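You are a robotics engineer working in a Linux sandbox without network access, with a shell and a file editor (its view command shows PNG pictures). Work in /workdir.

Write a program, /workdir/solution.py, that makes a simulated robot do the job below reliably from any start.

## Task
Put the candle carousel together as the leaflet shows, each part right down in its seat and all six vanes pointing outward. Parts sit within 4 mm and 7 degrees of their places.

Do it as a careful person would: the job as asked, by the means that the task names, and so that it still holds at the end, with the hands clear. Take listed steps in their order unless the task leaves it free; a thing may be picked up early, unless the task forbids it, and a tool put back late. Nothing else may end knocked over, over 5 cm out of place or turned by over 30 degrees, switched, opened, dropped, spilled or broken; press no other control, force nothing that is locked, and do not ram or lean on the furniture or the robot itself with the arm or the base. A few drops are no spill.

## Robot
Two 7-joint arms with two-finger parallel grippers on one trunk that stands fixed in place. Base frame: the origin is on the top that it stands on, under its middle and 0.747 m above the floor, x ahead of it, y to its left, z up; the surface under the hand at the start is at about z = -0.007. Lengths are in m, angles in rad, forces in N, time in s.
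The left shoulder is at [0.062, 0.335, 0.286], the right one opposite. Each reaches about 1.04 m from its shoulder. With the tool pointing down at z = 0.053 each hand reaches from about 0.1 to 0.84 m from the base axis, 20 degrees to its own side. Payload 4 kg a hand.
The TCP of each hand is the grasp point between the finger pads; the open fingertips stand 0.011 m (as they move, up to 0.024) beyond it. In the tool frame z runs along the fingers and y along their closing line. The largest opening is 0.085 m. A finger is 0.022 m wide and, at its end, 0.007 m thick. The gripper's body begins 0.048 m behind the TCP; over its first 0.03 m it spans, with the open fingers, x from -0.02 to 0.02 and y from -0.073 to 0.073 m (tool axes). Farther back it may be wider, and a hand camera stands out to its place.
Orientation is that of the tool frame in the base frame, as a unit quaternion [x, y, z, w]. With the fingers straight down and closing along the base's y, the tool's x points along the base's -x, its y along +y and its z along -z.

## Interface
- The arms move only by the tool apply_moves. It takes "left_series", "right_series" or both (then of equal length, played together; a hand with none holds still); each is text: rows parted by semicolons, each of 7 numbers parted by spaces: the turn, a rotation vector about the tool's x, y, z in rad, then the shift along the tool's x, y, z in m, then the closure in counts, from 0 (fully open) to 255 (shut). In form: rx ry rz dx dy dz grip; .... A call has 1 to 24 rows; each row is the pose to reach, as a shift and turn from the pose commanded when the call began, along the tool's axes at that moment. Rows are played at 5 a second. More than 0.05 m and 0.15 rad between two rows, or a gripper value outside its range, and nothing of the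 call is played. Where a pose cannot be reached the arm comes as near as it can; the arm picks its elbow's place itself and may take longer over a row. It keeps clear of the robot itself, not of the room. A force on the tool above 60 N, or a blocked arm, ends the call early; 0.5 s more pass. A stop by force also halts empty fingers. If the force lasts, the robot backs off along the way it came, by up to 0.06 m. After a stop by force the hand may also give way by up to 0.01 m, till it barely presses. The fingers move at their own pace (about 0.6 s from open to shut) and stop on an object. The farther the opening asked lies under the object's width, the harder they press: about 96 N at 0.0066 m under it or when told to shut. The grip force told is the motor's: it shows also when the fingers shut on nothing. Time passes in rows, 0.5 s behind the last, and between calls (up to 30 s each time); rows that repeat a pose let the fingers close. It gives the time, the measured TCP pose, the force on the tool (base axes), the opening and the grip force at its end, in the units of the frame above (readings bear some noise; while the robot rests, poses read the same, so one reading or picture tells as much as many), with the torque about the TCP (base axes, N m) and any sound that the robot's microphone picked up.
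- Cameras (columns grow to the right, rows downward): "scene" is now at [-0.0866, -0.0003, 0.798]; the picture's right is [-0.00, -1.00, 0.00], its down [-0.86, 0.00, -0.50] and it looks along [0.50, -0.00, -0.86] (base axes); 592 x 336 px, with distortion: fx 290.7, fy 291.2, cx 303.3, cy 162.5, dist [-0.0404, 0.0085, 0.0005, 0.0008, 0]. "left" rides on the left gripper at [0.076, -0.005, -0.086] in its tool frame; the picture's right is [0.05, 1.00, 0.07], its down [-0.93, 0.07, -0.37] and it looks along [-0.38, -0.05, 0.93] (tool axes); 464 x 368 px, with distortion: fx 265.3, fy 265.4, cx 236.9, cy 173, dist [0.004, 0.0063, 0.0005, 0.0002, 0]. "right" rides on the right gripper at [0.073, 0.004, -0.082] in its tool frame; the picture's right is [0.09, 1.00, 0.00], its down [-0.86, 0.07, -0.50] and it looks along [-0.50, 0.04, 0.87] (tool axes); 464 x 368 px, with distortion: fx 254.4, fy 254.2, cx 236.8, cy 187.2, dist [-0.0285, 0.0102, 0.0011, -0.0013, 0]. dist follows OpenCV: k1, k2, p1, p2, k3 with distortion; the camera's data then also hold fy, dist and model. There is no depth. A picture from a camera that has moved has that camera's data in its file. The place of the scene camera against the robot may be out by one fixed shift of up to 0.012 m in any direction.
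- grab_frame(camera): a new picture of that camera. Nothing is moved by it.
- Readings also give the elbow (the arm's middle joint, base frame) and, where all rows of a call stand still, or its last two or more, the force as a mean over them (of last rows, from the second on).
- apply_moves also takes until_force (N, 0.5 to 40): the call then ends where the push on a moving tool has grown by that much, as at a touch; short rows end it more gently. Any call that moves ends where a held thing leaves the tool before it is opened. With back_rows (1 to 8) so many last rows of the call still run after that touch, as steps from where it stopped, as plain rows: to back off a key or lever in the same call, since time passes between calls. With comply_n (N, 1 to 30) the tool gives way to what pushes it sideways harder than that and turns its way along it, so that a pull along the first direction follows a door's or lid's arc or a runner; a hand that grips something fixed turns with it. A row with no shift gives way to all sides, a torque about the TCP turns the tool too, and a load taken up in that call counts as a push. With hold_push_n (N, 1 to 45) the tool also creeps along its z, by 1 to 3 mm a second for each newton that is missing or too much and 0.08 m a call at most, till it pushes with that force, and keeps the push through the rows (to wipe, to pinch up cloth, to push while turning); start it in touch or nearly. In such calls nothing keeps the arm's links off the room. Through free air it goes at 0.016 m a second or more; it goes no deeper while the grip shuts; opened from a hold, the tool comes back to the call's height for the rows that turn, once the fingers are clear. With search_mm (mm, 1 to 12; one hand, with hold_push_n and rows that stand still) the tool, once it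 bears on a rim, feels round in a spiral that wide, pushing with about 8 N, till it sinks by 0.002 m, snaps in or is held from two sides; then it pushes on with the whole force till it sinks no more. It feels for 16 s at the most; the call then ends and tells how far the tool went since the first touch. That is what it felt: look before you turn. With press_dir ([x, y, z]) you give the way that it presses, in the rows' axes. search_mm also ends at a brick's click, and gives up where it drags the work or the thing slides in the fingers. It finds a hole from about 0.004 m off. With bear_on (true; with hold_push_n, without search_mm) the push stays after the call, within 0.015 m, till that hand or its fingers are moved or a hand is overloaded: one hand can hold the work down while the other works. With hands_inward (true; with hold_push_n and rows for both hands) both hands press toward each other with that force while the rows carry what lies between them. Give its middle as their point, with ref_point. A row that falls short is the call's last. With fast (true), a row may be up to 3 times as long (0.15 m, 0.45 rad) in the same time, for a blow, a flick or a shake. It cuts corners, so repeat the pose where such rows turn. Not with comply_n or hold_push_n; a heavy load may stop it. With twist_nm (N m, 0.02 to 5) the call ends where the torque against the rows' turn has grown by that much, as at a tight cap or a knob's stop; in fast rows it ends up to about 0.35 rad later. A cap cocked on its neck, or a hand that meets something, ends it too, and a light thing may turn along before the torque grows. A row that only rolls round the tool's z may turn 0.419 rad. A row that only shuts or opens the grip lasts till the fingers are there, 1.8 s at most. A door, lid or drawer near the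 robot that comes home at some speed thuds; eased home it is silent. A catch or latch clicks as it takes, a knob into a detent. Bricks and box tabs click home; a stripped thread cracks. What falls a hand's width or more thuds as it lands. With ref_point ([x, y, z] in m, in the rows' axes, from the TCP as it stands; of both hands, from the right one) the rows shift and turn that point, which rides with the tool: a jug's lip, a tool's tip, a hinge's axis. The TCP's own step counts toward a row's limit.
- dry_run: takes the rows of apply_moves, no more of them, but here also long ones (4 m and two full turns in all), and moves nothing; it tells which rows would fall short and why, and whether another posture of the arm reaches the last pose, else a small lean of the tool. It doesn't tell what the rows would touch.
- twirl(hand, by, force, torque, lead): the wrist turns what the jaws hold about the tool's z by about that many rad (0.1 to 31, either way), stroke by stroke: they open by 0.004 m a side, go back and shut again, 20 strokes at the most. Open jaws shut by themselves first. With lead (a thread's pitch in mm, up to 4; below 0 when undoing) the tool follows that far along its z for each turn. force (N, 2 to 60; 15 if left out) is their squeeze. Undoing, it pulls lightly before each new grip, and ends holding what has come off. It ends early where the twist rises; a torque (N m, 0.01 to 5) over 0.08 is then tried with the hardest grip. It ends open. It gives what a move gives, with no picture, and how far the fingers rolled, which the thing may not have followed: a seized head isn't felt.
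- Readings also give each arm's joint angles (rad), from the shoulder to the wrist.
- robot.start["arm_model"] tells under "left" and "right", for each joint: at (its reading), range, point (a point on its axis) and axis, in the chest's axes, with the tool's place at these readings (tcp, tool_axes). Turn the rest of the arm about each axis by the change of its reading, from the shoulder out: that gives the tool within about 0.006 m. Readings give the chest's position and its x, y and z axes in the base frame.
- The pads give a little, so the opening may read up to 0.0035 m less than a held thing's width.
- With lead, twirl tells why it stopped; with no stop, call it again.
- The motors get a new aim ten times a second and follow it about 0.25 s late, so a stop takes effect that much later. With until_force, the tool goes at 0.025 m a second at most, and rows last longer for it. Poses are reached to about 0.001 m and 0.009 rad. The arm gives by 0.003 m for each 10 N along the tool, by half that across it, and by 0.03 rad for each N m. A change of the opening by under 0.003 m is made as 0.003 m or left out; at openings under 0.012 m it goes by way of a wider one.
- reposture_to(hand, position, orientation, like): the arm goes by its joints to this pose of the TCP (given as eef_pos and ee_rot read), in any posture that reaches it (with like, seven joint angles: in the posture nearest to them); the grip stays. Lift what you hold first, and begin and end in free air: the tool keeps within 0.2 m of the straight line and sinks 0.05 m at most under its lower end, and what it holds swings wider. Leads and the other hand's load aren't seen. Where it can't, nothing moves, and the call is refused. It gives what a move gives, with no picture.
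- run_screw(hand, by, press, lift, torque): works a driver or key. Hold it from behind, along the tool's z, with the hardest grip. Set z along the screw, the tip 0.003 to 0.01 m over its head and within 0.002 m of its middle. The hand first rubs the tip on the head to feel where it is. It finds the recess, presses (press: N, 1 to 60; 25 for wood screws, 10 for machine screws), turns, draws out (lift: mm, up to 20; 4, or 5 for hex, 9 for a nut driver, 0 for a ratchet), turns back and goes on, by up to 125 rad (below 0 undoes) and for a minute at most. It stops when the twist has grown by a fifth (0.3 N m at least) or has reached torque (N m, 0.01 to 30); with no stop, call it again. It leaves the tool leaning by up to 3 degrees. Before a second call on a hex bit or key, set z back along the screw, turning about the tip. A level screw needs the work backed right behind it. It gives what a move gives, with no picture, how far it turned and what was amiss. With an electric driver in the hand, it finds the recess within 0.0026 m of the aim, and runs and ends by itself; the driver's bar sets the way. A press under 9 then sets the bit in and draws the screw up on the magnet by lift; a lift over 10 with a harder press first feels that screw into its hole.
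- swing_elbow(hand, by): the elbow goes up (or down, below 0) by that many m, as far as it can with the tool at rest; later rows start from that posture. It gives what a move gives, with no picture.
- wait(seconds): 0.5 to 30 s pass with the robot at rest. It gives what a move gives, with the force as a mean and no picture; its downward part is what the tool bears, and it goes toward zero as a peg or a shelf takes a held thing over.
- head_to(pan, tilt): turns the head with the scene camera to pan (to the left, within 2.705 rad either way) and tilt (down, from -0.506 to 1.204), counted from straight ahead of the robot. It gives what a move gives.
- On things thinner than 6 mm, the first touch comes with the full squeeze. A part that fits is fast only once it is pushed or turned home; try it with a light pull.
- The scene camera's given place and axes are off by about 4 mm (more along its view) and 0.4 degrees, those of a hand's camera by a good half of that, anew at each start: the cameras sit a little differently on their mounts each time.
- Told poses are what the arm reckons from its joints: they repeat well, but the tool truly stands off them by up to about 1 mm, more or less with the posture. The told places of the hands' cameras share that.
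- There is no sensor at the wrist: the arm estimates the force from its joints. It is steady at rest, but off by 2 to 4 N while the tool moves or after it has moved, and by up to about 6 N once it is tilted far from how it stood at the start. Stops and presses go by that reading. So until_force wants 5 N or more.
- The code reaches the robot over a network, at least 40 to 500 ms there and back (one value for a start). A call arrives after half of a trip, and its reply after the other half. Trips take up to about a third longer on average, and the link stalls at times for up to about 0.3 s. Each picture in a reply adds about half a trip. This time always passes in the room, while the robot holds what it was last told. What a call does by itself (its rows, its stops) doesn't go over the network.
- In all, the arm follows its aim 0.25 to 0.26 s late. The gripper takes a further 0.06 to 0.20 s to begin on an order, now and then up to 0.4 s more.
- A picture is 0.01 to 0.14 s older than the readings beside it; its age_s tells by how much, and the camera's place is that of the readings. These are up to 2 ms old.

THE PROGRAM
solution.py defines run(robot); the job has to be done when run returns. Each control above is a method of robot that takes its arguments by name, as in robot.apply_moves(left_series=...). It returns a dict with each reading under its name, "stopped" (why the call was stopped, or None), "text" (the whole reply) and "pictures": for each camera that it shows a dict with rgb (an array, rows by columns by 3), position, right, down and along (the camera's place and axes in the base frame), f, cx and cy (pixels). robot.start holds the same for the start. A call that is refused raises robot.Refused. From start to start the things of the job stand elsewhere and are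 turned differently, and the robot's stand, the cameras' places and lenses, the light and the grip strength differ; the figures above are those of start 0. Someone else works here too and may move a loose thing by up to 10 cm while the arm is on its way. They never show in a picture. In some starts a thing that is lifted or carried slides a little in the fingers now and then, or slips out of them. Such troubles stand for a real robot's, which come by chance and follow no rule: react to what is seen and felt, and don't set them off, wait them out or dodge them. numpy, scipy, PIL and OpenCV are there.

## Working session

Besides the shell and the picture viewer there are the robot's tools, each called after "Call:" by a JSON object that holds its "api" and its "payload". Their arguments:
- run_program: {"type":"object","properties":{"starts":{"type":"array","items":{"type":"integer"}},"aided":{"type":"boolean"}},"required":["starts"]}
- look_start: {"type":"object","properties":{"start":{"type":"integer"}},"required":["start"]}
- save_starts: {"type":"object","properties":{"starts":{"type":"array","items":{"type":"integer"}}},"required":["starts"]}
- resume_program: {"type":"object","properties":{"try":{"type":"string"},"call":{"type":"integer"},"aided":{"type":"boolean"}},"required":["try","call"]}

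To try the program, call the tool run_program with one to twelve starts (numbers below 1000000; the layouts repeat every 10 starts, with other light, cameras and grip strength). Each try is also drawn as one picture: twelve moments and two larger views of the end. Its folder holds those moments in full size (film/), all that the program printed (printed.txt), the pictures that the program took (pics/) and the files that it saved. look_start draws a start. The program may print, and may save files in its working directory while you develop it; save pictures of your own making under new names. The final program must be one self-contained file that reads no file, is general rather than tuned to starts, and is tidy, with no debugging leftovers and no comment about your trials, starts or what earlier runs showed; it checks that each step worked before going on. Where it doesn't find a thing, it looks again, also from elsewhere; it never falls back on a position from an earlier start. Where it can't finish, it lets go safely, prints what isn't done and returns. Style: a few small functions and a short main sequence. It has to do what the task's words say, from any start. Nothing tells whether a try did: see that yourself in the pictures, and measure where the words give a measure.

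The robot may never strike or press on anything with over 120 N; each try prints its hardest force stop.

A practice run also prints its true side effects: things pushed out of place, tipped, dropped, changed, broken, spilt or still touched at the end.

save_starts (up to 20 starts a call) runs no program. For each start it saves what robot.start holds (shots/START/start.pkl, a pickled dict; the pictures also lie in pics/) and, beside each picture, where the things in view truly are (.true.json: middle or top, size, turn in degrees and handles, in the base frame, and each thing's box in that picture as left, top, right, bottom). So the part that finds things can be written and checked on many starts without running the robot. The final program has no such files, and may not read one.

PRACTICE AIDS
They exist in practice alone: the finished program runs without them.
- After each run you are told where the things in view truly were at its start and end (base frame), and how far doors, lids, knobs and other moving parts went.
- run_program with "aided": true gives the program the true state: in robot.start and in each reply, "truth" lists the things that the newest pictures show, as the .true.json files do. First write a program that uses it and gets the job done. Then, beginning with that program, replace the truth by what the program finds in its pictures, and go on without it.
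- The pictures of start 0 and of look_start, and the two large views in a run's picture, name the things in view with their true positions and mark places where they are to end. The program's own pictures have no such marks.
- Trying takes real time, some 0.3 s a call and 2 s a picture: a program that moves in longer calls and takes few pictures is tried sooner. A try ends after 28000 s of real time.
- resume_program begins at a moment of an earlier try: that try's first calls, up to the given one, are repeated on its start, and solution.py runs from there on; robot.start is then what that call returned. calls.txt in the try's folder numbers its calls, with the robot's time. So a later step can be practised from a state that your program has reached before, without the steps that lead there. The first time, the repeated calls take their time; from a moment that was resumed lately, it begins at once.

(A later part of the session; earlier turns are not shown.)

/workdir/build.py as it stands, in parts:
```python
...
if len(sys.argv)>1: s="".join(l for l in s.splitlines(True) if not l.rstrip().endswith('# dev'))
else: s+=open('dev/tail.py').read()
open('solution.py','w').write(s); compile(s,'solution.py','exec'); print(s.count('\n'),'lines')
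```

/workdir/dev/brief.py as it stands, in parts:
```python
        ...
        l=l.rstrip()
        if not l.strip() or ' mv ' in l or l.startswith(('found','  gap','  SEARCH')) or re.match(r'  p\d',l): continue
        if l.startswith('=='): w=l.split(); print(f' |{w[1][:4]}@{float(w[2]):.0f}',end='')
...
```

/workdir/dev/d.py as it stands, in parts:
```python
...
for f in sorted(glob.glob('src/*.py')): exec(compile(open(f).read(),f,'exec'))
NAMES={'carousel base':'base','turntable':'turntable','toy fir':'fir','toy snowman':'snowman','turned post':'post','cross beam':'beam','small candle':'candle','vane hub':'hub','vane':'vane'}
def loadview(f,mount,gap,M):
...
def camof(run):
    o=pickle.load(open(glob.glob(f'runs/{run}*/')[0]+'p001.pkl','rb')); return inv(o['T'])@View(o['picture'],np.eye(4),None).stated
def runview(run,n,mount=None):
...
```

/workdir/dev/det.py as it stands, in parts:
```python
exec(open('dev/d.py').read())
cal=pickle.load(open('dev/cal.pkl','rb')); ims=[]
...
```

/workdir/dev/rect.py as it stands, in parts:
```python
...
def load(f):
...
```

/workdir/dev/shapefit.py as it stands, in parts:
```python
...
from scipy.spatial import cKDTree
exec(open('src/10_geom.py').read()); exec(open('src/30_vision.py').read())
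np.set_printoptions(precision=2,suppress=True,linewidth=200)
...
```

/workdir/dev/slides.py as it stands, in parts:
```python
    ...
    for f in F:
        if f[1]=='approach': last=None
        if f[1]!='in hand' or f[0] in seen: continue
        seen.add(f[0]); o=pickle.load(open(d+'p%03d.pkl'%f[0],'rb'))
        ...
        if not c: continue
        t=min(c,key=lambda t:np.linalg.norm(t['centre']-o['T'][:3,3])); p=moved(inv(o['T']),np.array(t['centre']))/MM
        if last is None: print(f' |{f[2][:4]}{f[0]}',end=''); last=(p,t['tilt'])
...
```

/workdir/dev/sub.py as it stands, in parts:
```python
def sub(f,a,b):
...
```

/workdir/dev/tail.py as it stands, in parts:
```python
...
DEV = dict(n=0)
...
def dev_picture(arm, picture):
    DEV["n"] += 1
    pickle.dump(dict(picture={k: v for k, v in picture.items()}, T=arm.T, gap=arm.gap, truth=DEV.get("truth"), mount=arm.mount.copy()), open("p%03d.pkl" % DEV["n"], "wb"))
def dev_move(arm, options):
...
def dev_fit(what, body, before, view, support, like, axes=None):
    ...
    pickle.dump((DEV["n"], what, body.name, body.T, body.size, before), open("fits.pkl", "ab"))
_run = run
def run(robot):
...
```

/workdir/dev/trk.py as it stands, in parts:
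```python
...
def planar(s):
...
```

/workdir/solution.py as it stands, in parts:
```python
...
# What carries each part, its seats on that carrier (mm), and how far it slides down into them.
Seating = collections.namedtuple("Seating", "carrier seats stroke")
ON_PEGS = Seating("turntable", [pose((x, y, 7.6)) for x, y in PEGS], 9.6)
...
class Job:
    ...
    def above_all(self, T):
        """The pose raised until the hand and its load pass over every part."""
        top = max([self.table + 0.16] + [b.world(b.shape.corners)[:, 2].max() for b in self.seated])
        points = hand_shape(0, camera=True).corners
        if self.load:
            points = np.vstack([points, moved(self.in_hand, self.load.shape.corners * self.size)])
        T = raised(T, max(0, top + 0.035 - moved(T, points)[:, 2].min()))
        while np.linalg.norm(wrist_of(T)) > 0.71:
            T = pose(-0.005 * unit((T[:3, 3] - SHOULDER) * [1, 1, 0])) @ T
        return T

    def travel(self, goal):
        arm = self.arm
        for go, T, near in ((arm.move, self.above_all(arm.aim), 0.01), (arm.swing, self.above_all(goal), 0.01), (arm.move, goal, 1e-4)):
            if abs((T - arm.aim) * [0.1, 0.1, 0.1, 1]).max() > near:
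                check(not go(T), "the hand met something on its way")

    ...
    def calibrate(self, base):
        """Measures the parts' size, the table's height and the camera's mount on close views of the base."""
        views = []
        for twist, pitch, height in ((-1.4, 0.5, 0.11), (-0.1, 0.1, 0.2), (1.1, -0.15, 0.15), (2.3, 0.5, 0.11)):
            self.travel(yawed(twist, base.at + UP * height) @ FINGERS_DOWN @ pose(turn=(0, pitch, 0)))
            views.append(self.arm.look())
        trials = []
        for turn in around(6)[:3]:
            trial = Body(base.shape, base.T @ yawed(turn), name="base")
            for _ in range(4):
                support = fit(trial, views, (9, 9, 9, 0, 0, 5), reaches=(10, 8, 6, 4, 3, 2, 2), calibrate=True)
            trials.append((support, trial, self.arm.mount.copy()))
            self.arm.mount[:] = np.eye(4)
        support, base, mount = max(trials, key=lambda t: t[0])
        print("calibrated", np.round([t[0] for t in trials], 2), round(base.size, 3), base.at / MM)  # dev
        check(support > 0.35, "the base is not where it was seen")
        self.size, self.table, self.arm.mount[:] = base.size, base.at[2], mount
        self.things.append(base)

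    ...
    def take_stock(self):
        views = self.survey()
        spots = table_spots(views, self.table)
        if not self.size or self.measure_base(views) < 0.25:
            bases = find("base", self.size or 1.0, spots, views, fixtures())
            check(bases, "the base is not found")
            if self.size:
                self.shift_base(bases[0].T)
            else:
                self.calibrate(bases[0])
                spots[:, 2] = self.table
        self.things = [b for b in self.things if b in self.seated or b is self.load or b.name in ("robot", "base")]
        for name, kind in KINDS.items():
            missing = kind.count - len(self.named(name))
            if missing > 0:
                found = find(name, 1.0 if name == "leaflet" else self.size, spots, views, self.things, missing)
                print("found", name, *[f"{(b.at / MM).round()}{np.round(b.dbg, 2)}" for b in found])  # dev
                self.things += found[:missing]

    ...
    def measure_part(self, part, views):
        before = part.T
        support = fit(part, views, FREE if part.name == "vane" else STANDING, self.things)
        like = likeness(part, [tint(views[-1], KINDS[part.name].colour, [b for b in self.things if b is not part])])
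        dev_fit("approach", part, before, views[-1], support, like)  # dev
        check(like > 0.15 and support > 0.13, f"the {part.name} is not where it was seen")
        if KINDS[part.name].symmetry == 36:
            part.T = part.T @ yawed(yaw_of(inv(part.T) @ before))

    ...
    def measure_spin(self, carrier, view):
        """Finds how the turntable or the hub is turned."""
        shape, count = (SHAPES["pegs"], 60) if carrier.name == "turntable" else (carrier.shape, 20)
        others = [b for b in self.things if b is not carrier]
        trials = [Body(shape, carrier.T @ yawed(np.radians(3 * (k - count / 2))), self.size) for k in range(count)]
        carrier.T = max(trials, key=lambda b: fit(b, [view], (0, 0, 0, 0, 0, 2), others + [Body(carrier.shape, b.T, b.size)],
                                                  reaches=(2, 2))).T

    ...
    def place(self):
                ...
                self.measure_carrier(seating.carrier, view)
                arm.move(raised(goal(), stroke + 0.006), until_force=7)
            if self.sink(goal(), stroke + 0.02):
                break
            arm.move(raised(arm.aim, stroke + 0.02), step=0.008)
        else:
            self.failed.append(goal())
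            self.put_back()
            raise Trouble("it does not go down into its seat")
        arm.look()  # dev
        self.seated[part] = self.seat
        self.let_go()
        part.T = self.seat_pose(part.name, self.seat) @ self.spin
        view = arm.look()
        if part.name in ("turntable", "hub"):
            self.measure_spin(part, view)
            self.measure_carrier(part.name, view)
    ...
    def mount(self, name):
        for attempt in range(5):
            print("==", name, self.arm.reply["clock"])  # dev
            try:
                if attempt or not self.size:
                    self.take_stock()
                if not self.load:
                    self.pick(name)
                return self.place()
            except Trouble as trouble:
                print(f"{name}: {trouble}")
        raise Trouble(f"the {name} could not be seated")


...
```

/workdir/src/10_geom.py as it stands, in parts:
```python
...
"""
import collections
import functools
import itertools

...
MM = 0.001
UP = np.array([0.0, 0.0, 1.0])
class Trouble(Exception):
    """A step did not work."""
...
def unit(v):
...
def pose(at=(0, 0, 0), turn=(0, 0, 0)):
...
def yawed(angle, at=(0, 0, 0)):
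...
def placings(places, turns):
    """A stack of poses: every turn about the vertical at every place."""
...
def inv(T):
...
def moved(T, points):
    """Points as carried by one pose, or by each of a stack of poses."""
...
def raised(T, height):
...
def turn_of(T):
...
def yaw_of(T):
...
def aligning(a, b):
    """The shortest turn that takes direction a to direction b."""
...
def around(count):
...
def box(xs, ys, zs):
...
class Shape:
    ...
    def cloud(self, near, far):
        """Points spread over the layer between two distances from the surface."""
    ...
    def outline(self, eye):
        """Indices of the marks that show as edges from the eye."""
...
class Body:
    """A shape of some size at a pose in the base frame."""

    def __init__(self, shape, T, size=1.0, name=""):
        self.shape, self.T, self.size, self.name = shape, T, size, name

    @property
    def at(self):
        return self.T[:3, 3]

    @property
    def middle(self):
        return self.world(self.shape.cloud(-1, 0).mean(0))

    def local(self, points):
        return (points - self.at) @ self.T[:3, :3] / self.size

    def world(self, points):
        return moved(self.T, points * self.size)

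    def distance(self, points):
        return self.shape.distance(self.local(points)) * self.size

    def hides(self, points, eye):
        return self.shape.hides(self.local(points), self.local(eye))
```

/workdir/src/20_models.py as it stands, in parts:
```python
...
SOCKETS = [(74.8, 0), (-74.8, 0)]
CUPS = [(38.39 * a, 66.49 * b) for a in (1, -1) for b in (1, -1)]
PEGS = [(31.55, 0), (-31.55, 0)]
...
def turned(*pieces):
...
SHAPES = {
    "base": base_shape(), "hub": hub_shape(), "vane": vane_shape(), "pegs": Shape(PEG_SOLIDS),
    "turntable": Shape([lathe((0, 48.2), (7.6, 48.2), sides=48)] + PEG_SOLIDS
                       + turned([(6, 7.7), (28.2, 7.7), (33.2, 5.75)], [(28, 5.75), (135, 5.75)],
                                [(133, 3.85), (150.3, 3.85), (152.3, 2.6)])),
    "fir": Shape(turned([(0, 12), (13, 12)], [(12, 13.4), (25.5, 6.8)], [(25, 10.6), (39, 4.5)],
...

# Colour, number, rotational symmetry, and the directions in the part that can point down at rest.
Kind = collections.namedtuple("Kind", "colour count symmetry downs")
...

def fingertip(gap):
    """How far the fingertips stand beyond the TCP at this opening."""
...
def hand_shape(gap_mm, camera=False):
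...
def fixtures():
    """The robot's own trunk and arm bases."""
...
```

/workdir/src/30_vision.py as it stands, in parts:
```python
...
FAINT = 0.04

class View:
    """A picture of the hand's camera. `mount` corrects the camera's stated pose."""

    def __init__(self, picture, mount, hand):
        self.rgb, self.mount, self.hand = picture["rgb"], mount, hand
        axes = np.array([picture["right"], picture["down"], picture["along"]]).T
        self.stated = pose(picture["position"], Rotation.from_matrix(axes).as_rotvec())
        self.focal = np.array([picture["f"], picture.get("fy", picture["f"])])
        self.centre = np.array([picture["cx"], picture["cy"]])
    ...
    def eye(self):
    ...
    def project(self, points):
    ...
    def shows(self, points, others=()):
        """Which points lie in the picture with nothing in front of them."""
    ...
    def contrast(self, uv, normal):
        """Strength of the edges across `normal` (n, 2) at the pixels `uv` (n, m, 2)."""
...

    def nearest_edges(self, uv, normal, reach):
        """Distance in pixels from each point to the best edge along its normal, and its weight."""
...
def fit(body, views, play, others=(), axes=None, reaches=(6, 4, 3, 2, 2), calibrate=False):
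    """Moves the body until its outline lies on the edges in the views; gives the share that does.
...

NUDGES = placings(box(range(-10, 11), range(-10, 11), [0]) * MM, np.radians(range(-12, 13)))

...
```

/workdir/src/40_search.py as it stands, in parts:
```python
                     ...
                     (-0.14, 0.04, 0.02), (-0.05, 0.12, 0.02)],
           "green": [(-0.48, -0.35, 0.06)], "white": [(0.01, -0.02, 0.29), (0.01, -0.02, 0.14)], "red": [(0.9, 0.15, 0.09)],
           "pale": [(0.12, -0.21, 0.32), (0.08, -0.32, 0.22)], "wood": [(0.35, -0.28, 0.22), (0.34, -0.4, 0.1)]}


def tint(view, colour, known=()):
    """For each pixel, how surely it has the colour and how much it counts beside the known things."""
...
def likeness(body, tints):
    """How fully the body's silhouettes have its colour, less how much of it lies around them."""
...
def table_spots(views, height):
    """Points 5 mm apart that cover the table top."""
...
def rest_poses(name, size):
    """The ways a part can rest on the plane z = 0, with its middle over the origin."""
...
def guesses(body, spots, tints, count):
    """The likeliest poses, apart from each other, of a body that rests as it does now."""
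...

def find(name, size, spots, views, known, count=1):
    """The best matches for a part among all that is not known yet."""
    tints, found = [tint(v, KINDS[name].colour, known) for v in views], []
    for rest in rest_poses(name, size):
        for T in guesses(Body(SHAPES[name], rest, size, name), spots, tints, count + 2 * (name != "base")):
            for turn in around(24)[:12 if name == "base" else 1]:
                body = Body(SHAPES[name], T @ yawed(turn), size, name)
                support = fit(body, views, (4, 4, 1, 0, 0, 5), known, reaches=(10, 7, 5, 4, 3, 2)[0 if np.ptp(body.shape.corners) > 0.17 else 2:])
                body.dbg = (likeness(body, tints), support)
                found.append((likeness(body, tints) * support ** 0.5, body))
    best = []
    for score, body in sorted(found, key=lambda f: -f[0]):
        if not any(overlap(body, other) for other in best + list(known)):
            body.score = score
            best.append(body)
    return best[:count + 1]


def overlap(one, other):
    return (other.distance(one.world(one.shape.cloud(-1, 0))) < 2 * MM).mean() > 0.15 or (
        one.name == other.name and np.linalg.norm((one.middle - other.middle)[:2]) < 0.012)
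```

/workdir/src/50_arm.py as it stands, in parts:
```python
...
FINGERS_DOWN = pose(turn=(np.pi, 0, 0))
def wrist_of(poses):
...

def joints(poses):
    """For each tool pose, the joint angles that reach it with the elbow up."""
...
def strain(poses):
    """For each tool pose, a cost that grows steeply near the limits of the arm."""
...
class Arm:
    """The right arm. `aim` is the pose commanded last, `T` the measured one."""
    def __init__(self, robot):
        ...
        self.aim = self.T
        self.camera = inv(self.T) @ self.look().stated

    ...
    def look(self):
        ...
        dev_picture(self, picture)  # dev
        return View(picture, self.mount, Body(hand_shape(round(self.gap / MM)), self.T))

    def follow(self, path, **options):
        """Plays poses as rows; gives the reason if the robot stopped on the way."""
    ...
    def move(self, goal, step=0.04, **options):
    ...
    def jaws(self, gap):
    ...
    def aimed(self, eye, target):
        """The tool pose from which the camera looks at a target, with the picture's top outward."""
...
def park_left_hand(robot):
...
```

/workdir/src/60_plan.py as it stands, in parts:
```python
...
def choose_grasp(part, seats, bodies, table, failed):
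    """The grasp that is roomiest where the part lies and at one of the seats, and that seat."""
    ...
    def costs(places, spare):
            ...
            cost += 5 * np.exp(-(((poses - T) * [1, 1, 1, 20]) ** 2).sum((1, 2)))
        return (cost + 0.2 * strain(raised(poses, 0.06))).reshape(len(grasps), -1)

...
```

View /workdir/v/m.png

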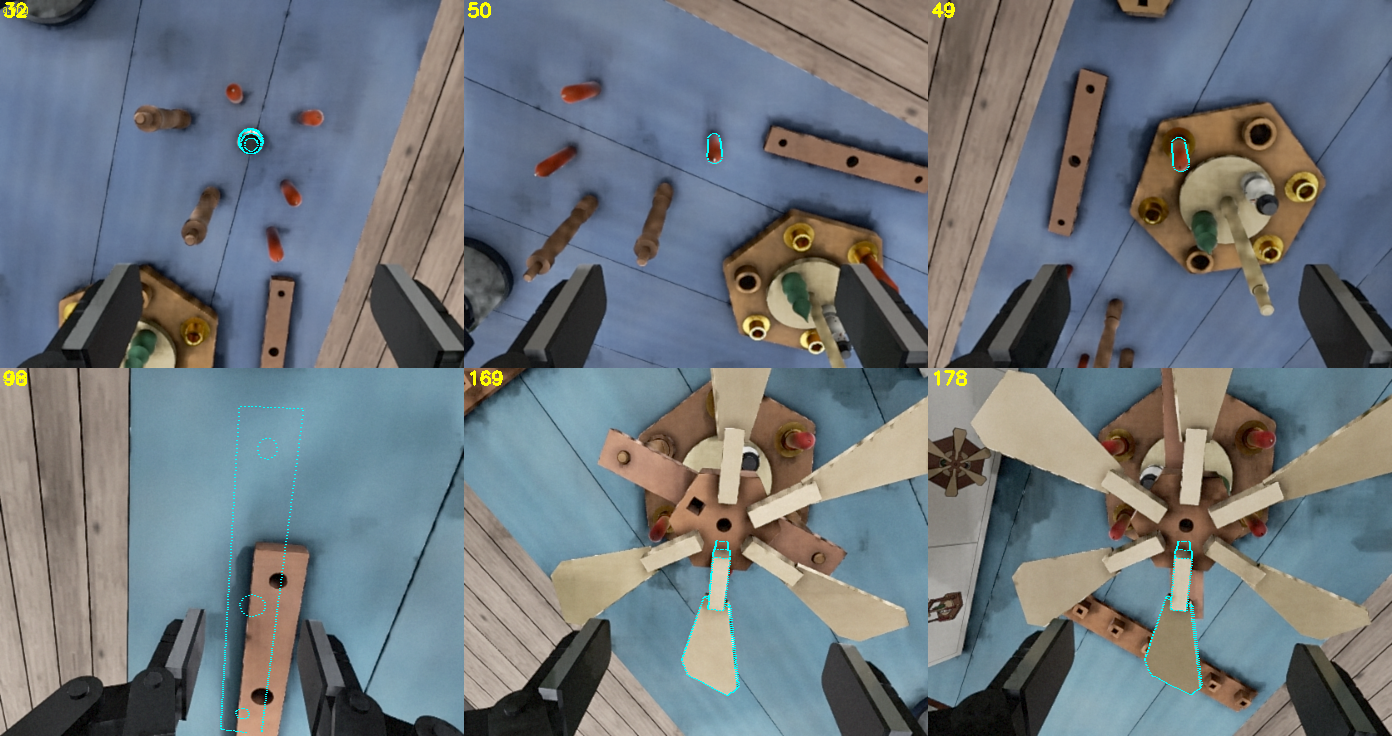

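```bash
cd /workdir && python - <<'EOF'
exec(open('dev/sub.py').read())
# geometry
sub('src/10_geom.py','''    @property
    def middle(self):''','''    @property
    def top(self):
        return self.world(self.shape.corners)[:, 2].max()

    @property
    def middle(self):''')
sub('src/10_geom.py','''    def local(self, points):''','''    def posed(self, T):
        return Body(self.shape, T, self.size, self.name)

    def local(self, points):''')
# vision
s=open('src/30_vision.py').read()
s=s[:s.index('NUDGES =')]+'''def planar(axes, steps):
    """Motions in the plane of `axes`, from rows of two shifts (mm) and a turn (degrees)."""
    motions = np.tile(np.eye(4), (len(steps), 1, 1))
    motions[:, :3, :3] = Rotation.from_rotvec(np.radians(steps) * UP).as_matrix()
    motions[:, :2, 3] = steps[:, :2] * MM
    return axes @ motions @ inv(axes)


def nudged(body, view, others):
    """The body at the best of all poses nearby on the same level."""
    points, normal, _ = (a[::1 + len(a) // 150] for a in view.outline(body, others))
    if not len(points):
        return body
    motions = planar(pose(body.at), box(range(-10, 11), range(-10, 11), range(-12, 13)))
    return body.posed(motions[view.edginess(view.project(moved(motions, points)), normal).sum(0).argmax()] @ body.T)


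def track(part, first, view):
    """The pose of a held part that stood as `part` in the view `first` and may have slid between the pads."""
    points, normal, _ = (a[::1 + len(a) // 200] for a in first.outline(part))
    carry, side = view.hand.T @ inv(first.hand.T), view.hand.T[:3, 1]
    if len(points) < 20:
        return carry @ part.T
    miss, weight = first.nearest_edges(first.project(points), normal, 3)
    axes, down = view.hand.T @ pose(UP * 0.012), unit(side * side[2] - UP)
    axes[:3, :3] = np.c_[np.cross(down, side), down, side]

    def scores(steps):
        uv = view.project(moved(planar(axes, steps) @ carry, points)) + miss[:, None] * normal
        return weight @ view.edginess(uv, normal) / (weight @ weight + 1) - abs(steps) @ [0.01, 0.003, 0.01]

    slide = np.zeros(3)
    for steps in (box(range(-8, 9), range(-8, 19), range(-20, 21)), box(*[np.linspace(-1, 1, 11)] * 3)):
        slide = slide + steps[scores(slide + steps).argmax()]
    if scores(slide[None])[0] < scores(box((-0.4, 0, 0.4), (-0.4, 0, 0.4), [0])).max() + 0.03:
        slide = np.zeros(3)
    dev_track(part, slide, scores(np.array([0 * slide, slide])))  # dev
    return planar(axes, slide[None])[0] @ carry @ part.T
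'''
s=s.replace('''    def nearest_edges(self''','''    def edginess(self, uv, normal):
        """For m placings `uv` (m, n, 2) of n outline points, how surely each lies on an edge (n, m)."""
        square = self.contrast(uv.swapaxes(0, 1), normal) ** 2
        return square / (square + FAINT ** 2)

    def nearest_edges(self''')
s=s.replace('''    def __init__(self, picture, mount, hand):
        self.rgb, self.mount, self.hand = picture["rgb"], mount, hand
        axes = np.array([picture["right"], picture["down"], picture["along"]]).T
        self.stated = pose(picture["position"], Rotation.from_matrix(axes).as_rotvec())
''','''    def __init__(self, picture, mount, hand):
        self.rgb, self.stated, self.mount, self.hand = picture["rgb"], camera_pose(picture), mount, hand
''')
s=s.replace('''class View:''','''def camera_pose(picture):
    axes = np.array([picture["right"], picture["down"], picture["along"]]).T
    return pose(picture["position"], Rotation.from_matrix(axes).as_rotvec())


class View:''')
open('src/30_vision.py','w').write(s)
# search
sub('src/40_search.py','''"white": [(0.01, -0.02, 0.29), (0.01, -0.02, 0.14)], "red": [(0.9, 0.15, 0.09)],
''','''"white": [(0.01, -0.02, 0.29), (0.01, -0.02, 0.14)],
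           "red": [(0.9, 0.15, 0.09), (0.82, -0.28, 0.09), (1.3, 0.3, 0.12)],
''')
s=open('src/40_search.py').read()
s=s[:s.index('def find(')]+'''def find(name, size, spots, views, known, count=1):
    """The best matches for a part among all that is not known yet."""
    tints, found = [tint(v, KINDS[name].colour, known) for v in views], []
    reaches = (10, 7) * (np.ptp(SHAPES[name].corners) > 0.17).item() + (5, 4, 3, 2)
    for rest in rest_poses(name, size):
        for T in guesses(Body(SHAPES[name], rest, size, name), spots, tints, count + 2 * (name != "base")):
            for turn in around(24)[:12 if name == "base" else 1]:
                body = Body(SHAPES[name], T @ yawed(turn), size, name)
                support = fit(body, views, (4, 4, 1, 0, 0, 5), known, reaches=reaches)
                body.dbg = (likeness(body, tints), support)  # dev
                found.append((likeness(body, tints) * support ** 0.5, body))
    best = []
    for score, body in sorted(found, key=lambda f: -f[0]):
        if score > KINDS[name].least and not any(overlap(body, other) for other in best + list(known)):
            best.append(body)
    print("found", name, *[f"{(b.at / MM).round()}{np.round(b.dbg, 2)}" for b in best[:count + 1]])  # dev
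    return best[:count]


'''+s[s.index('def overlap('):]
open('src/40_search.py','w').write(s)
s=open('src/20_models.py').read()
a=s.index('# Colour, number'); b=s.index('def fingertip')
s=s[:a]+'''# Colour, number, rotational symmetry, the least score of a match, and the directions that can point down at rest.
Kind = collections.namedtuple("Kind", "colour count symmetry least downs")
KINDS = {
    "robot": Kind("white", 0, 1, 0, []),
    "base": Kind("wood", 1, 2, 0.15, [-UP]),
    "leaflet": Kind("white", 1, 1, 0.08, [-UP]),
    "turntable": Kind("pale", 1, 36, 0.25, [-UP, (0.95, 0, 0.3)]),
    "vane": Kind("pale", 6, 1, 0.22, [(0.05, 0, -1), (0.2, 0.41, -0.89), (0.08, -0.42, 0.9), (-0.16, 0.98, -0.07)]),
    "rack": Kind("wood", 1, 1, 0.15, [-UP]),
    "beam": Kind("wood", 1, 2, 0.25, [-UP, (0, 1, 0)]),
    "hub": Kind("wood", 1, 6, 0.25, [-UP, (1, 0, 0)]),
    "candle": Kind("red", 4, 36, 0.12, [-UP, (1, 0, 0)]),
    "post": Kind("wood", 2, 36, 0.18, [-UP, (1, 0, 0.01)]),
    "fir": Kind("green", 1, 36, 0.05, [-UP, (0.98, 0, 0.17)]),
    "snowman": Kind("white", 1, 36, 0.18, [-UP, (1, 0, 0.06)]),
}


'''+s[b:]
open('src/20_models.py','w').write(s)
# arm
sub('src/50_arm.py','''def joints(poses):''','''def within_reach(poses):
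    """The poses, drawn in on their level as far as the arm needs it."""
    wrist, poses = wrist_of(poses), poses.copy()
    level, most = wrist * [1, 1, 0], np.sqrt(np.maximum(0.71 ** 2 - wrist[..., 2:] ** 2, 0.04))
    poses[..., :3, 3] -= unit(level) * np.maximum(np.linalg.norm(level, axis=-1, keepdims=True) - most, 0)
    return poses


def joints(poses):''')
sub('src/50_arm.py','self.camera = inv(self.T) @ self.look().stated','self.camera = inv(self.T) @ camera_pose(robot.start["pictures"]["right"])')
sub('src/50_arm.py','Body(hand_shape(round(self.gap / MM)), self.T))','Body(hand_shape(round(self.gap / MM)), camera_pose(picture) @ inv(self.camera)))')
sub('src/60_plan.py','''        return (cost + 0.2 * strain(raised(poses, 0.06))).reshape(len(grasps), -1)''','''        cost += 0.2 * (strain(raised(poses, 0.06)) + strain(within_reach(raised(poses, 0.18))))
        return cost.reshape(len(grasps), -1)''')
sub('dev/tail.py','_run = run','''def dev_track(part, slide, scores):
    print("  p%d" % DEV["n"], "in hand", part.name, "q %.2f %.2f" % tuple(scores), *(["SLIDE", slide] if slide.any() else []))
_run = run''')
sub('dev/tail.py','mount=arm.mount.copy())','mount=arm.mount.copy(), camera=arm.camera)')
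sub('dev/d.py',"return inv(o['T'])@View","return o['camera'] if 'camera' in o else inv(o['T'])@View")
EOF
cat > src/70_job.py <<'EOF'
# ---------------------------------------------------------------- what is where

STANDING, FREE = (3, 3, 0.7, 0, 0, 4), (3, 3, 1, 2, 2, 4)

# In the leaflet's order: what carries each part, its seats there (mm), and how far it slides down into them.
Seating = collections.namedtuple("Seating", "carrier seats stroke")
ON_PEGS = Seating("turntable", [pose((x, y, 7.6)) for x, y in PEGS], 9.6)
SEATINGS = {
    "turntable": Seating("base", [pose((0, 0, 20.2))], 20.8),
    "fir": ON_PEGS, "snowman": ON_PEGS,
    "candle": Seating("base", [pose((x, y, 19.2)) for x, y in CUPS], 12.2),
    "post": Seating("base", [pose((x, y, 17.5)) for x, y in SOCKETS], 13.5),
    "beam": Seating("base", [pose((0, 0, 130))], 42.5),
    "hub": Seating("beam", [yawed(a, (0, 0, 23.5)) for a in around(24)[:4]], 19),
    "vane": Seating("hub", [yawed(a) @ pose((19.18, 0, 24.8)) for a in around(6)], 15.5),
}


def check(ok, complaint):
    if not ok:
        raise Trouble(complaint)


class Scene:
    """The model of the table: all things on it, and which seat each seated part has."""

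    def __init__(self):
        self.things, self.seated, self.size, self.table = fixtures(), {}, 1.0, -0.007

    def named(self, name):
        return [b for b in self.things if b.name == name]

    def besides(self, body):
        return [b for b in self.things if b is not body]

    def loose(self):
        return [b for b in self.things if b.name in SEATINGS and b not in self.seated]

    def undone(self):
        done = collections.Counter(b.name for b in self.seated)
        return [name for name in SEATINGS for _ in range(KINDS[name].count - done[name])]

    def free_seats(self, name):
        taken = [index for b, index in self.seated.items() if SEATINGS[b.name] is SEATINGS[name]]
        return [index for index in range(len(SEATINGS[name].seats)) if index not in taken]

    def seat_pose(self, name, index):
        seat = SEATINGS[name].seats[index]
        return self.named(SEATINGS[name].carrier)[0].T @ pose(seat[:3, 3] * MM * self.size, turn_of(seat))

    def shift(self, body, T):
        """Moves the model of a body, with all that is seated on it."""
        for part in self.seated:
            if SEATINGS[part.name].carrier == body.name:
                self.shift(part, T @ inv(body.T) @ part.T)
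        body.T = T

    def measure(self, body, views, least=0.25):
        """Corrects the pose of the base or of a seated part; tells whether it is there."""
        others, plain = self.besides(body), body.posed(body.T)
        jumped = nudged(plain, min(views, key=lambda v: np.linalg.norm(v.eye - body.at)), others)
        play = (2, 2, 0.5, 1, 1, 3) if body.name in ("hub", "vane") else STANDING
        supports = [fit(b, views, play, others, reaches=(4, 3, 3, 2, 2, 2)) - doubt for b, doubt in ((plain, 0), (jumped, 0.08))]
        dev_fit("seated" if least < 0.25 else "carrier", (plain, jumped)[np.argmax(supports)], body.T, views[-1], max(supports), supports[0])  # dev
        if max(supports) > least:
            self.shift(body, (plain, jumped)[np.argmax(supports)].T)
        return max(supports) > least

    def measure_spin(self, body, view):
        """Finds how the turntable or the hub is turned."""
        shape, count = (SHAPES["pegs"], 60) if body.name == "turntable" else (body.shape, 20)
        trials = [Body(shape, body.T @ yawed(np.radians(3 * (k - count / 2))), self.size) for k in range(count)]
        self.shift(body, max(trials, key=lambda b: fit(
            b, [view], (0, 0, 0, 0, 0, 2), self.besides(body) + [body.posed(b.T)], reaches=(2, 2))).T)

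    def resemblance(self, body, view):
        return likeness(body, [tint(view, KINDS[body.name].colour, self.besides(body))])

    def measure_loose(self, part, views):
        before = part.T
        support = fit(part, views, FREE if part.name == "vane" else STANDING, self.things)
        like = self.resemblance(part, views[-1])
        dev_fit("approach", part, before, views[-1], support, like)  # dev
        check(like > 0.05 and like + support > 0.5, f"the {part.name} is not where it was seen")
        if KINDS[part.name].symmetry == 36:
            part.T = part.T @ yawed(yaw_of(inv(part.T) @ before))

    def missed_in(self, view, held):
        """The loose parts that the view should show and does not."""
        near = [b for b in self.loose() if b is not held and np.linalg.norm((b.at - view.hand.at)[:2]) < 0.2]
        clear = [b for b in near if view.shows(b.world(b.shape.cloud(-1, 0)), self.besides(b)).mean() > 0.7]
        return [b for b in clear if self.resemblance(b, view) < 0.05 and fit(b.posed(b.T), [view], STANDING) < 0.25]


# ---------------------------------------------------------------- the job

SURVEY = [(0.45, -0.42), (0.68, -0.4), (0.68, -0.17), (0.48, -0.18), (0.42, 0.06), (0.24, 0.14), (0.22, -0.1)]

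# Offsets (mm) at which a part that has landed on a rim is tried again; the first is along the camera's view.
PROBES = [(0, 0), (1.2, 0), (-1.2, 0), (0.4, 1), (0.4, -1), (2.4, 0), (-2.4, 0), (-0.8, 1.2), (-0.8, -1.2), (1.6, 1.4), (1.6, -1.4)]


class Job:
    """Takes the parts to their seats. `load` is the part in the hand, `in_hand` its pose in the tool frame."""

    def __init__(self, robot):
        self.arm, self.scene = Arm(robot), Scene()
        self.load, self.failed, self.wary = None, [], True

    def above_all(self, T):
        """The pose raised until the hand and its load pass over every part."""
        top = max([self.scene.table + 0.16] + [b.top for b in self.scene.seated])
        points = hand_shape(0, camera=True).corners
        if self.load:
            points = np.vstack([points, moved(self.in_hand, self.load.shape.corners * self.load.size)])
        return within_reach(raised(T, max(0, top + 0.035 - moved(T, points)[:, 2].min())))

    def travel(self, goal):
        arm = self.arm
        legs = ((arm.move, self.above_all(arm.aim), 0.01), (arm.swing, self.above_all(goal), 0.01),
                (functools.partial(arm.move, step=0.012), goal, 1e-4))
        for go, T, near in legs:
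            if abs((T - arm.aim) * [0.1, 0.1, 0.1, 1]).max() > near:
                stopped = go(T)
                self.feel_load()
                check(not stopped, "the hand met something on its way")

    def feel_load(self):
        if self.load and self.arm.gap < 0.6 * self.held_gap:
            self.load = None
            raise Trouble("it slipped out of the fingers")

    def look(self):
        """A new view, which also tells how the load now sits in the hand."""
        self.feel_load()
        view = self.arm.look()
        if self.load:
            self.load.T = track(self.origin, self.first_view, view)
            self.in_hand = inv(view.hand.T) @ self.load.T
            dev_save("in hand", self.load)  # dev
        return view

    def look_around(self):
        """A new view, in which the parts nearby must still be in their places."""
        view = self.look()
        missed = self.scene.missed_in(view, self.load)
        print(*[f"MISSED {b.name} p{DEV['n']}" for b in missed])  # dev
        check(not (missed and self.wary), "a part has been moved")
        return view

    def look_down_at(self, goal):
        """A view from travelling height over the goal, with the fingers straight down."""
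        self.travel(self.above_all(pose(goal[:3, 3]) @ aligning(goal[:3, 2], -UP) @ pose(turn=turn_of(goal))))
        return self.look_around()

    def survey(self, offset):
        arm, views = self.arm, []
        arm.move(within_reach(raised(self.above_all(arm.aim), 0.06)))
        if not self.load:
            arm.jaws(0.085)
        for x, y in np.add(SURVEY, offset):
            self.travel(arm.aimed((x, y, 0.48), (x, y, 0)))
            views.append(self.look())
        return views

    def calibrate(self, base):
        """Measures the parts' size, the table's height and the camera's mount on close views of the base."""
        views, trials = [], []
        for twist, pitch, height in ((-1.4, 0.5, 0.11), (-0.1, 0.1, 0.2), (1.1, -0.15, 0.15), (2.3, 0.5, 0.11)):
            self.travel(yawed(twist, base.at + UP * height) @ FINGERS_DOWN @ pose(turn=(0, pitch, 0)))
            views.append(self.look())
        for turn in around(6)[:3]:
            trial = base.posed(base.T @ yawed(turn))
            for _ in range(4):
                support = fit(trial, views, (9, 9, 9, 0, 0, 5), reaches=(10, 8, 6, 4, 3, 2, 2), calibrate=True)
            trials.append((support, trial, self.arm.mount.copy()))
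            self.arm.mount[:] = np.eye(4)
        support, base, mount = max(trials, key=lambda t: t[0])
        print("calibrated", np.round([t[0] for t in trials], 2), round(base.size, 3), base.at / MM)  # dev
        check(support > 0.35, "the base is not where it was seen")
        self.scene.size, self.scene.table, self.arm.mount[:] = base.size, base.at[2], mount
        self.scene.things.append(base)

    def take_stock(self, offset):
        """Looks over the whole table and finds the base and all that is loose."""
        scene, views = self.scene, self.survey(offset)
        spots, known = table_spots(views, scene.table), scene.named("base")
        if not known or not scene.measure(known[0], views):
            found = find("base", scene.size, spots, views, fixtures())
            check(found, "the base is not found")
            if known:
                scene.shift(known[0], min(found[0].T @ placings([(0, 0, 0)], around(2)), key=lambda T: abs(T - known[0].T).sum()))
            else:
                self.calibrate(found[0])
                spots[:, 2] = scene.table
        scene.things = [b for b in scene.things if b in scene.seated or b is self.load or b.name in ("robot", "base")]
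        for name, kind in KINDS.items():
            missing = kind.count - len(scene.named(name))
            if missing > 0:
                scene.things += find(name, 1.0 if name == "leaflet" else scene.size, spots, views, scene.things, missing)

    def reach_for(self, part, grasp):
        """Brings the open fingers around the part, measuring it on the way."""
        arm, scene = self.arm, self.scene
        goal = part.T @ grasp.tool
        hover = pose(unit(UP - goal[:3, 1] * goal[2, 1]) * (part.top + 0.045 - goal[2, 3]))
        views = [self.look_down_at(goal)]
        scene.measure_loose(part, views)
        arm.closure = int(255 * (1 - (grasp.hold.width * part.size + 16) / 85.2))
        self.travel(hover @ part.T @ grasp.tool)
        scene.measure_loose(part, views + [self.look_around()])
        goal = part.T @ grasp.tool
        self.failed.append(goal)
        check(not arm.move(goal, until_force=6), "the fingers met something on their way down")
        check(np.linalg.norm((arm.T - goal)[:3, 3]) < 2.5 * MM, "the hand does not reach it")

    def grip(self, part, grasp):
        """Shuts the fingers, and measures how the part sits in them."""
        arm, width = self.arm, grasp.hold.width * MM * part.size
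        arm.jaws(0)
        print("  gap", arm.gap, round(width, 4))  # dev
        if abs(arm.gap - width) > 3 * MM:
            arm.jaws(max(arm.gap, width) + 0.012)
            raise Trouble("the fingers did not get it")
        self.failed.pop()
        view = arm.look()
        side = view.hand.T[:3, 1]
        part.T = pose(side * (side @ (view.hand.T - part.T @ grasp.tool)[:3, 3])) @ part.T
        before = part.T  # dev
        fit(part, [view], (0.7, 0.3, 0.4, 0.3, 0.3, 0.7), axes=view.hand.T @ pose(UP * 0.01), reaches=(4, 3, 2, 2))
        dev_fit("gripped", part, before, view, 0, 0, arm.T)  # dev
        self.load, self.in_hand = part, inv(view.hand.T) @ part.T
        self.origin, self.first_view, self.held_gap = part.posed(part.T), view, arm.gap

    def pick(self, name):
        scene = self.scene
        part = next((b for b in scene.loose() if b.name == name), None)
        check(part, "none is found")
        if name == "hub":
            scene.measure_spin(part, self.look_down_at(pose(part.at) @ FINGERS_DOWN))
        free = scene.free_seats(name)
        grasp, seat, self.spin = choose_grasp(part, [scene.seat_pose(name, i) for i in free], scene.things, scene.table, self.failed)
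        check(grasp.cost < 40, "there is no room to take it")
        self.seat = free[seat]
        self.reach_for(part, grasp)
        self.grip(part, grasp)
        self.arm.move(raised(self.arm.aim, 0.025), step=0.008)

    def carrying(self, T, height=0.0):
        """The tool pose that holds the load at some height over a pose."""
        return raised(T, height) @ inv(self.in_hand)

    def sink(self, seat):
        """Lowers the load into a seat, feeling around wherever it lands on a rim; tells if it got there."""
        arm, level, turn = self.arm, np.inf, 0
        while turn < len(PROBES):
            aim = pose(moved(yawed(yaw_of(arm.aim)), np.r_[PROBES[turn], 0] * MM)) @ seat
            if turn:
                arm.follow([raised(arm.aim, 3 * MM), self.carrying(aim, level + 3 * MM)])
            arm.move(self.carrying(aim, -7 * MM), until_force=7)
            self.look()
            short = self.load.at[2] - seat[2, 3]
            print("  PUSH", self.load.name, turn, ((self.load.T - seat)[:3, 3] / MM).round(1))  # dev
            if short < 3 * MM:
                return short > -4.5 * MM
            if short < level - 2 * MM:
                seat, level, turn = aim, short, 0
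            turn += 1
        return False

    def let_go(self):
        arm, self.load = self.arm, None
        arm.jaws(arm.gap + 0.008)
        arm.move(raised(arm.aim, 0.02), step=0.01)
        arm.move(self.above_all(arm.aim))
        arm.jaws(0.085)

    def put_back(self):
        self.travel(self.carrying(self.origin.T, 0.035))
        self.sink(self.origin.T)
        self.let_go()

    def target(self):
        return self.scene.seat_pose(self.origin.name, self.seat) @ self.spin

    def line_up(self, carrier, height):
        """Measures the load and what will carry it in one view, and holds the load over its seat."""
        for _ in range(2):
            check(self.scene.measure(carrier, [self.look()]), f"the {carrier.name} is not where it was seen")
            self.arm.move(self.carrying(self.target(), height), until_force=7)

    def place(self):
        scene, seating = self.scene, SEATINGS[self.load.name]
        stroke = seating.stroke * MM * scene.size
        view = self.look_down_at(self.carrying(self.target()))
        check(scene.measure(scene.named("base")[0], [view]), "the base is not where it was seen")
        self.travel(self.carrying(self.target(), stroke + 0.03))
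        for _ in range(2):
            self.line_up(scene.named(seating.carrier)[0], stroke + 0.006)
            if self.sink(self.target()):
                return self.let_go()
            self.arm.move(raised(self.arm.aim, stroke + 0.02), step=0.008)
        self.failed.append(self.carrying(self.target()))
        self.put_back()
        raise Trouble("it does not go down into its seat")

    def confirm(self, part):
        """Looks whether the part has stayed in its seat, if need be from other sides."""
        for twist in (yaw_of(self.arm.aim), 0, -1.3, 1.3):
            view = self.look_down_at(yawed(twist, self.arm.aim[:3, 3]) @ FINGERS_DOWN)
            if self.scene.measure(part, [view], least=0.2):
                return self.scene.measure_spin(part, view) if part.name == "turntable" else None
        del self.scene.seated[part]
        raise Trouble("it did not stay in its seat")

    def mount(self, name):
        """Seats one part; after any trouble it looks over the table anew and tries again."""
        for attempt, offset in enumerate([(0, 0), (0, 0), (-0.05, 0.05), (0, -0.06), (-0.06, -0.03), (0, 0.06)]):
            print("==", name, self.arm.reply["clock"])  # dev
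            try:
                self.wary = not attempt
                if attempt or not self.scene.named("base"):
                    self.take_stock(offset)
                if not self.load:
                    self.pick(name)
                part = self.load
                self.place()
                part.T, self.scene.seated[part], self.wary = self.target(), self.seat, False
                return self.confirm(part)
            except Trouble as trouble:
                print(f"{name}: {trouble}")
        raise Trouble(f"the {name} could not be seated")

    def withdraw(self):
        """Sets down what the hand still holds and takes it clear."""
        if self.load:
            with contextlib.suppress(Trouble):
                self.put_back()
        self.arm.move(within_reach(raised(self.above_all(self.arm.aim), 0.08)))
        self.arm.look()  # dev


def run(robot):
    park_left_hand(robot)
    job = Job(robot)
    try:
        for name in job.scene.undone():
            job.mount(name)
    except Trouble as trouble:
        print(f"Stopped: {trouble}. Not in place: {', '.join(job.scene.undone())}.")
    job.withdraw()
EOF
python - <<'EOF'
exec(open('/workdir/dev/sub.py').read())
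sub('src/10_geom.py','import collections\n','import collections\nimport contextlib\n')
sub('dev/tail.py','_run = run','''def dev_save(what, body):
    pickle.dump((DEV["n"], what, body.name, body.T, body.size, body.T), open("fits.pkl", "ab"))
_run = run''')
sub('dev/slides.py',"if f[1]!='in hand' or","if f[1] not in('in hand','gripped') or")
sub('dev/slides.py',"p=moved(inv(o['T'])","p=moved(inv(camera_pose(o['picture'])@inv(camof(run)))")
sub('dev/brief.py',"        if not l.strip() or","""        if 'SLIDE' in l: print(' S'+re.sub(r' +',',',l[l.rindex('[')+1:-1].strip()),end=''); continue
        if l.startswith('calibrated'): print(' size',l.split(']')[1].split()[0],end=''); continue
        if not l.strip() or""")
EOF
python build.py; python -m pyflakes solution.py 2>/dev/null | head; cat dev/det.py
```

```text
1139 lines
exec(open('dev/d.py').read())
cal=pickle.load(open('dev/cal.pkl','rb')); ims=[]
def sets(which):
    for w in which:
        if w[0]!='0':
            st=int(w); get,mount,bodies,truth=data(st); mount[:],size,BT=cal[st]; yield w,get('survey'),truth
        else:
            seen=set()
            for run,ns,m,truth in surveys(w):
                if run not in seen and truth: seen.add(run); yield run[-2:],[runview(run,n,m.copy()) for n in ns],truth
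if __name__=='__main__':
  only=sys.argv[1].split(',')
  for st,V,truth in sets(sys.argv[2:]):
    size,B=truebodies(truth); t0=time.time(); spots=table_spots(V,B[0].at[2]); known=fixtures(); line=[]
    for n,k in list(KINDS.items())[1:]:
        if only!=['all'] and n not in only: continue
        F=find(n,1.0 if n=='leaflet' else size,spots,V,known,k.count); known+=F[:k.count]; bad=''
        for b in F[:k.count]:
            c=b.world((b.shape.corners.min(0)+b.shape.corners.max(0))/2); ts=[t for t in truth if NAMES.get(t['name'])==n]
            if ts and n!='vane':
                t=min(ts,key=lambda t:np.linalg.norm(c-t['centre'])); e=np.linalg.norm((c-t['centre'])[:2])
                if e>.004 or b.T[2,2]<.99 or n=='base' and abs(np.sin(yaw_of(b.T)-np.radians(t['yaw'])))>.05: bad+=f'BAD{e/MM:.0f}'
        d=np.array([b.dbg for b in F]+[(0,0)]*7)*100; line.append(f'{n[:4]} {d[:k.count,0].min():.0f},{d[:k.count,1].min():.0f}/{d[k.count,0]:.0f},{d[k.count,1]:.0f}{bad}')
    print(st,*line,f'{time.time()-t0:.0f}s',flush=True)
    ims+=[cv2.resize(overlay(V[0],known,1),None,fx=.7,fy=.7,interpolation=cv2.INTER_AREA)]
  grid(ims,4,'v/a.png' if sys.argv[2][0]=='0' else 'v/b.png')
```

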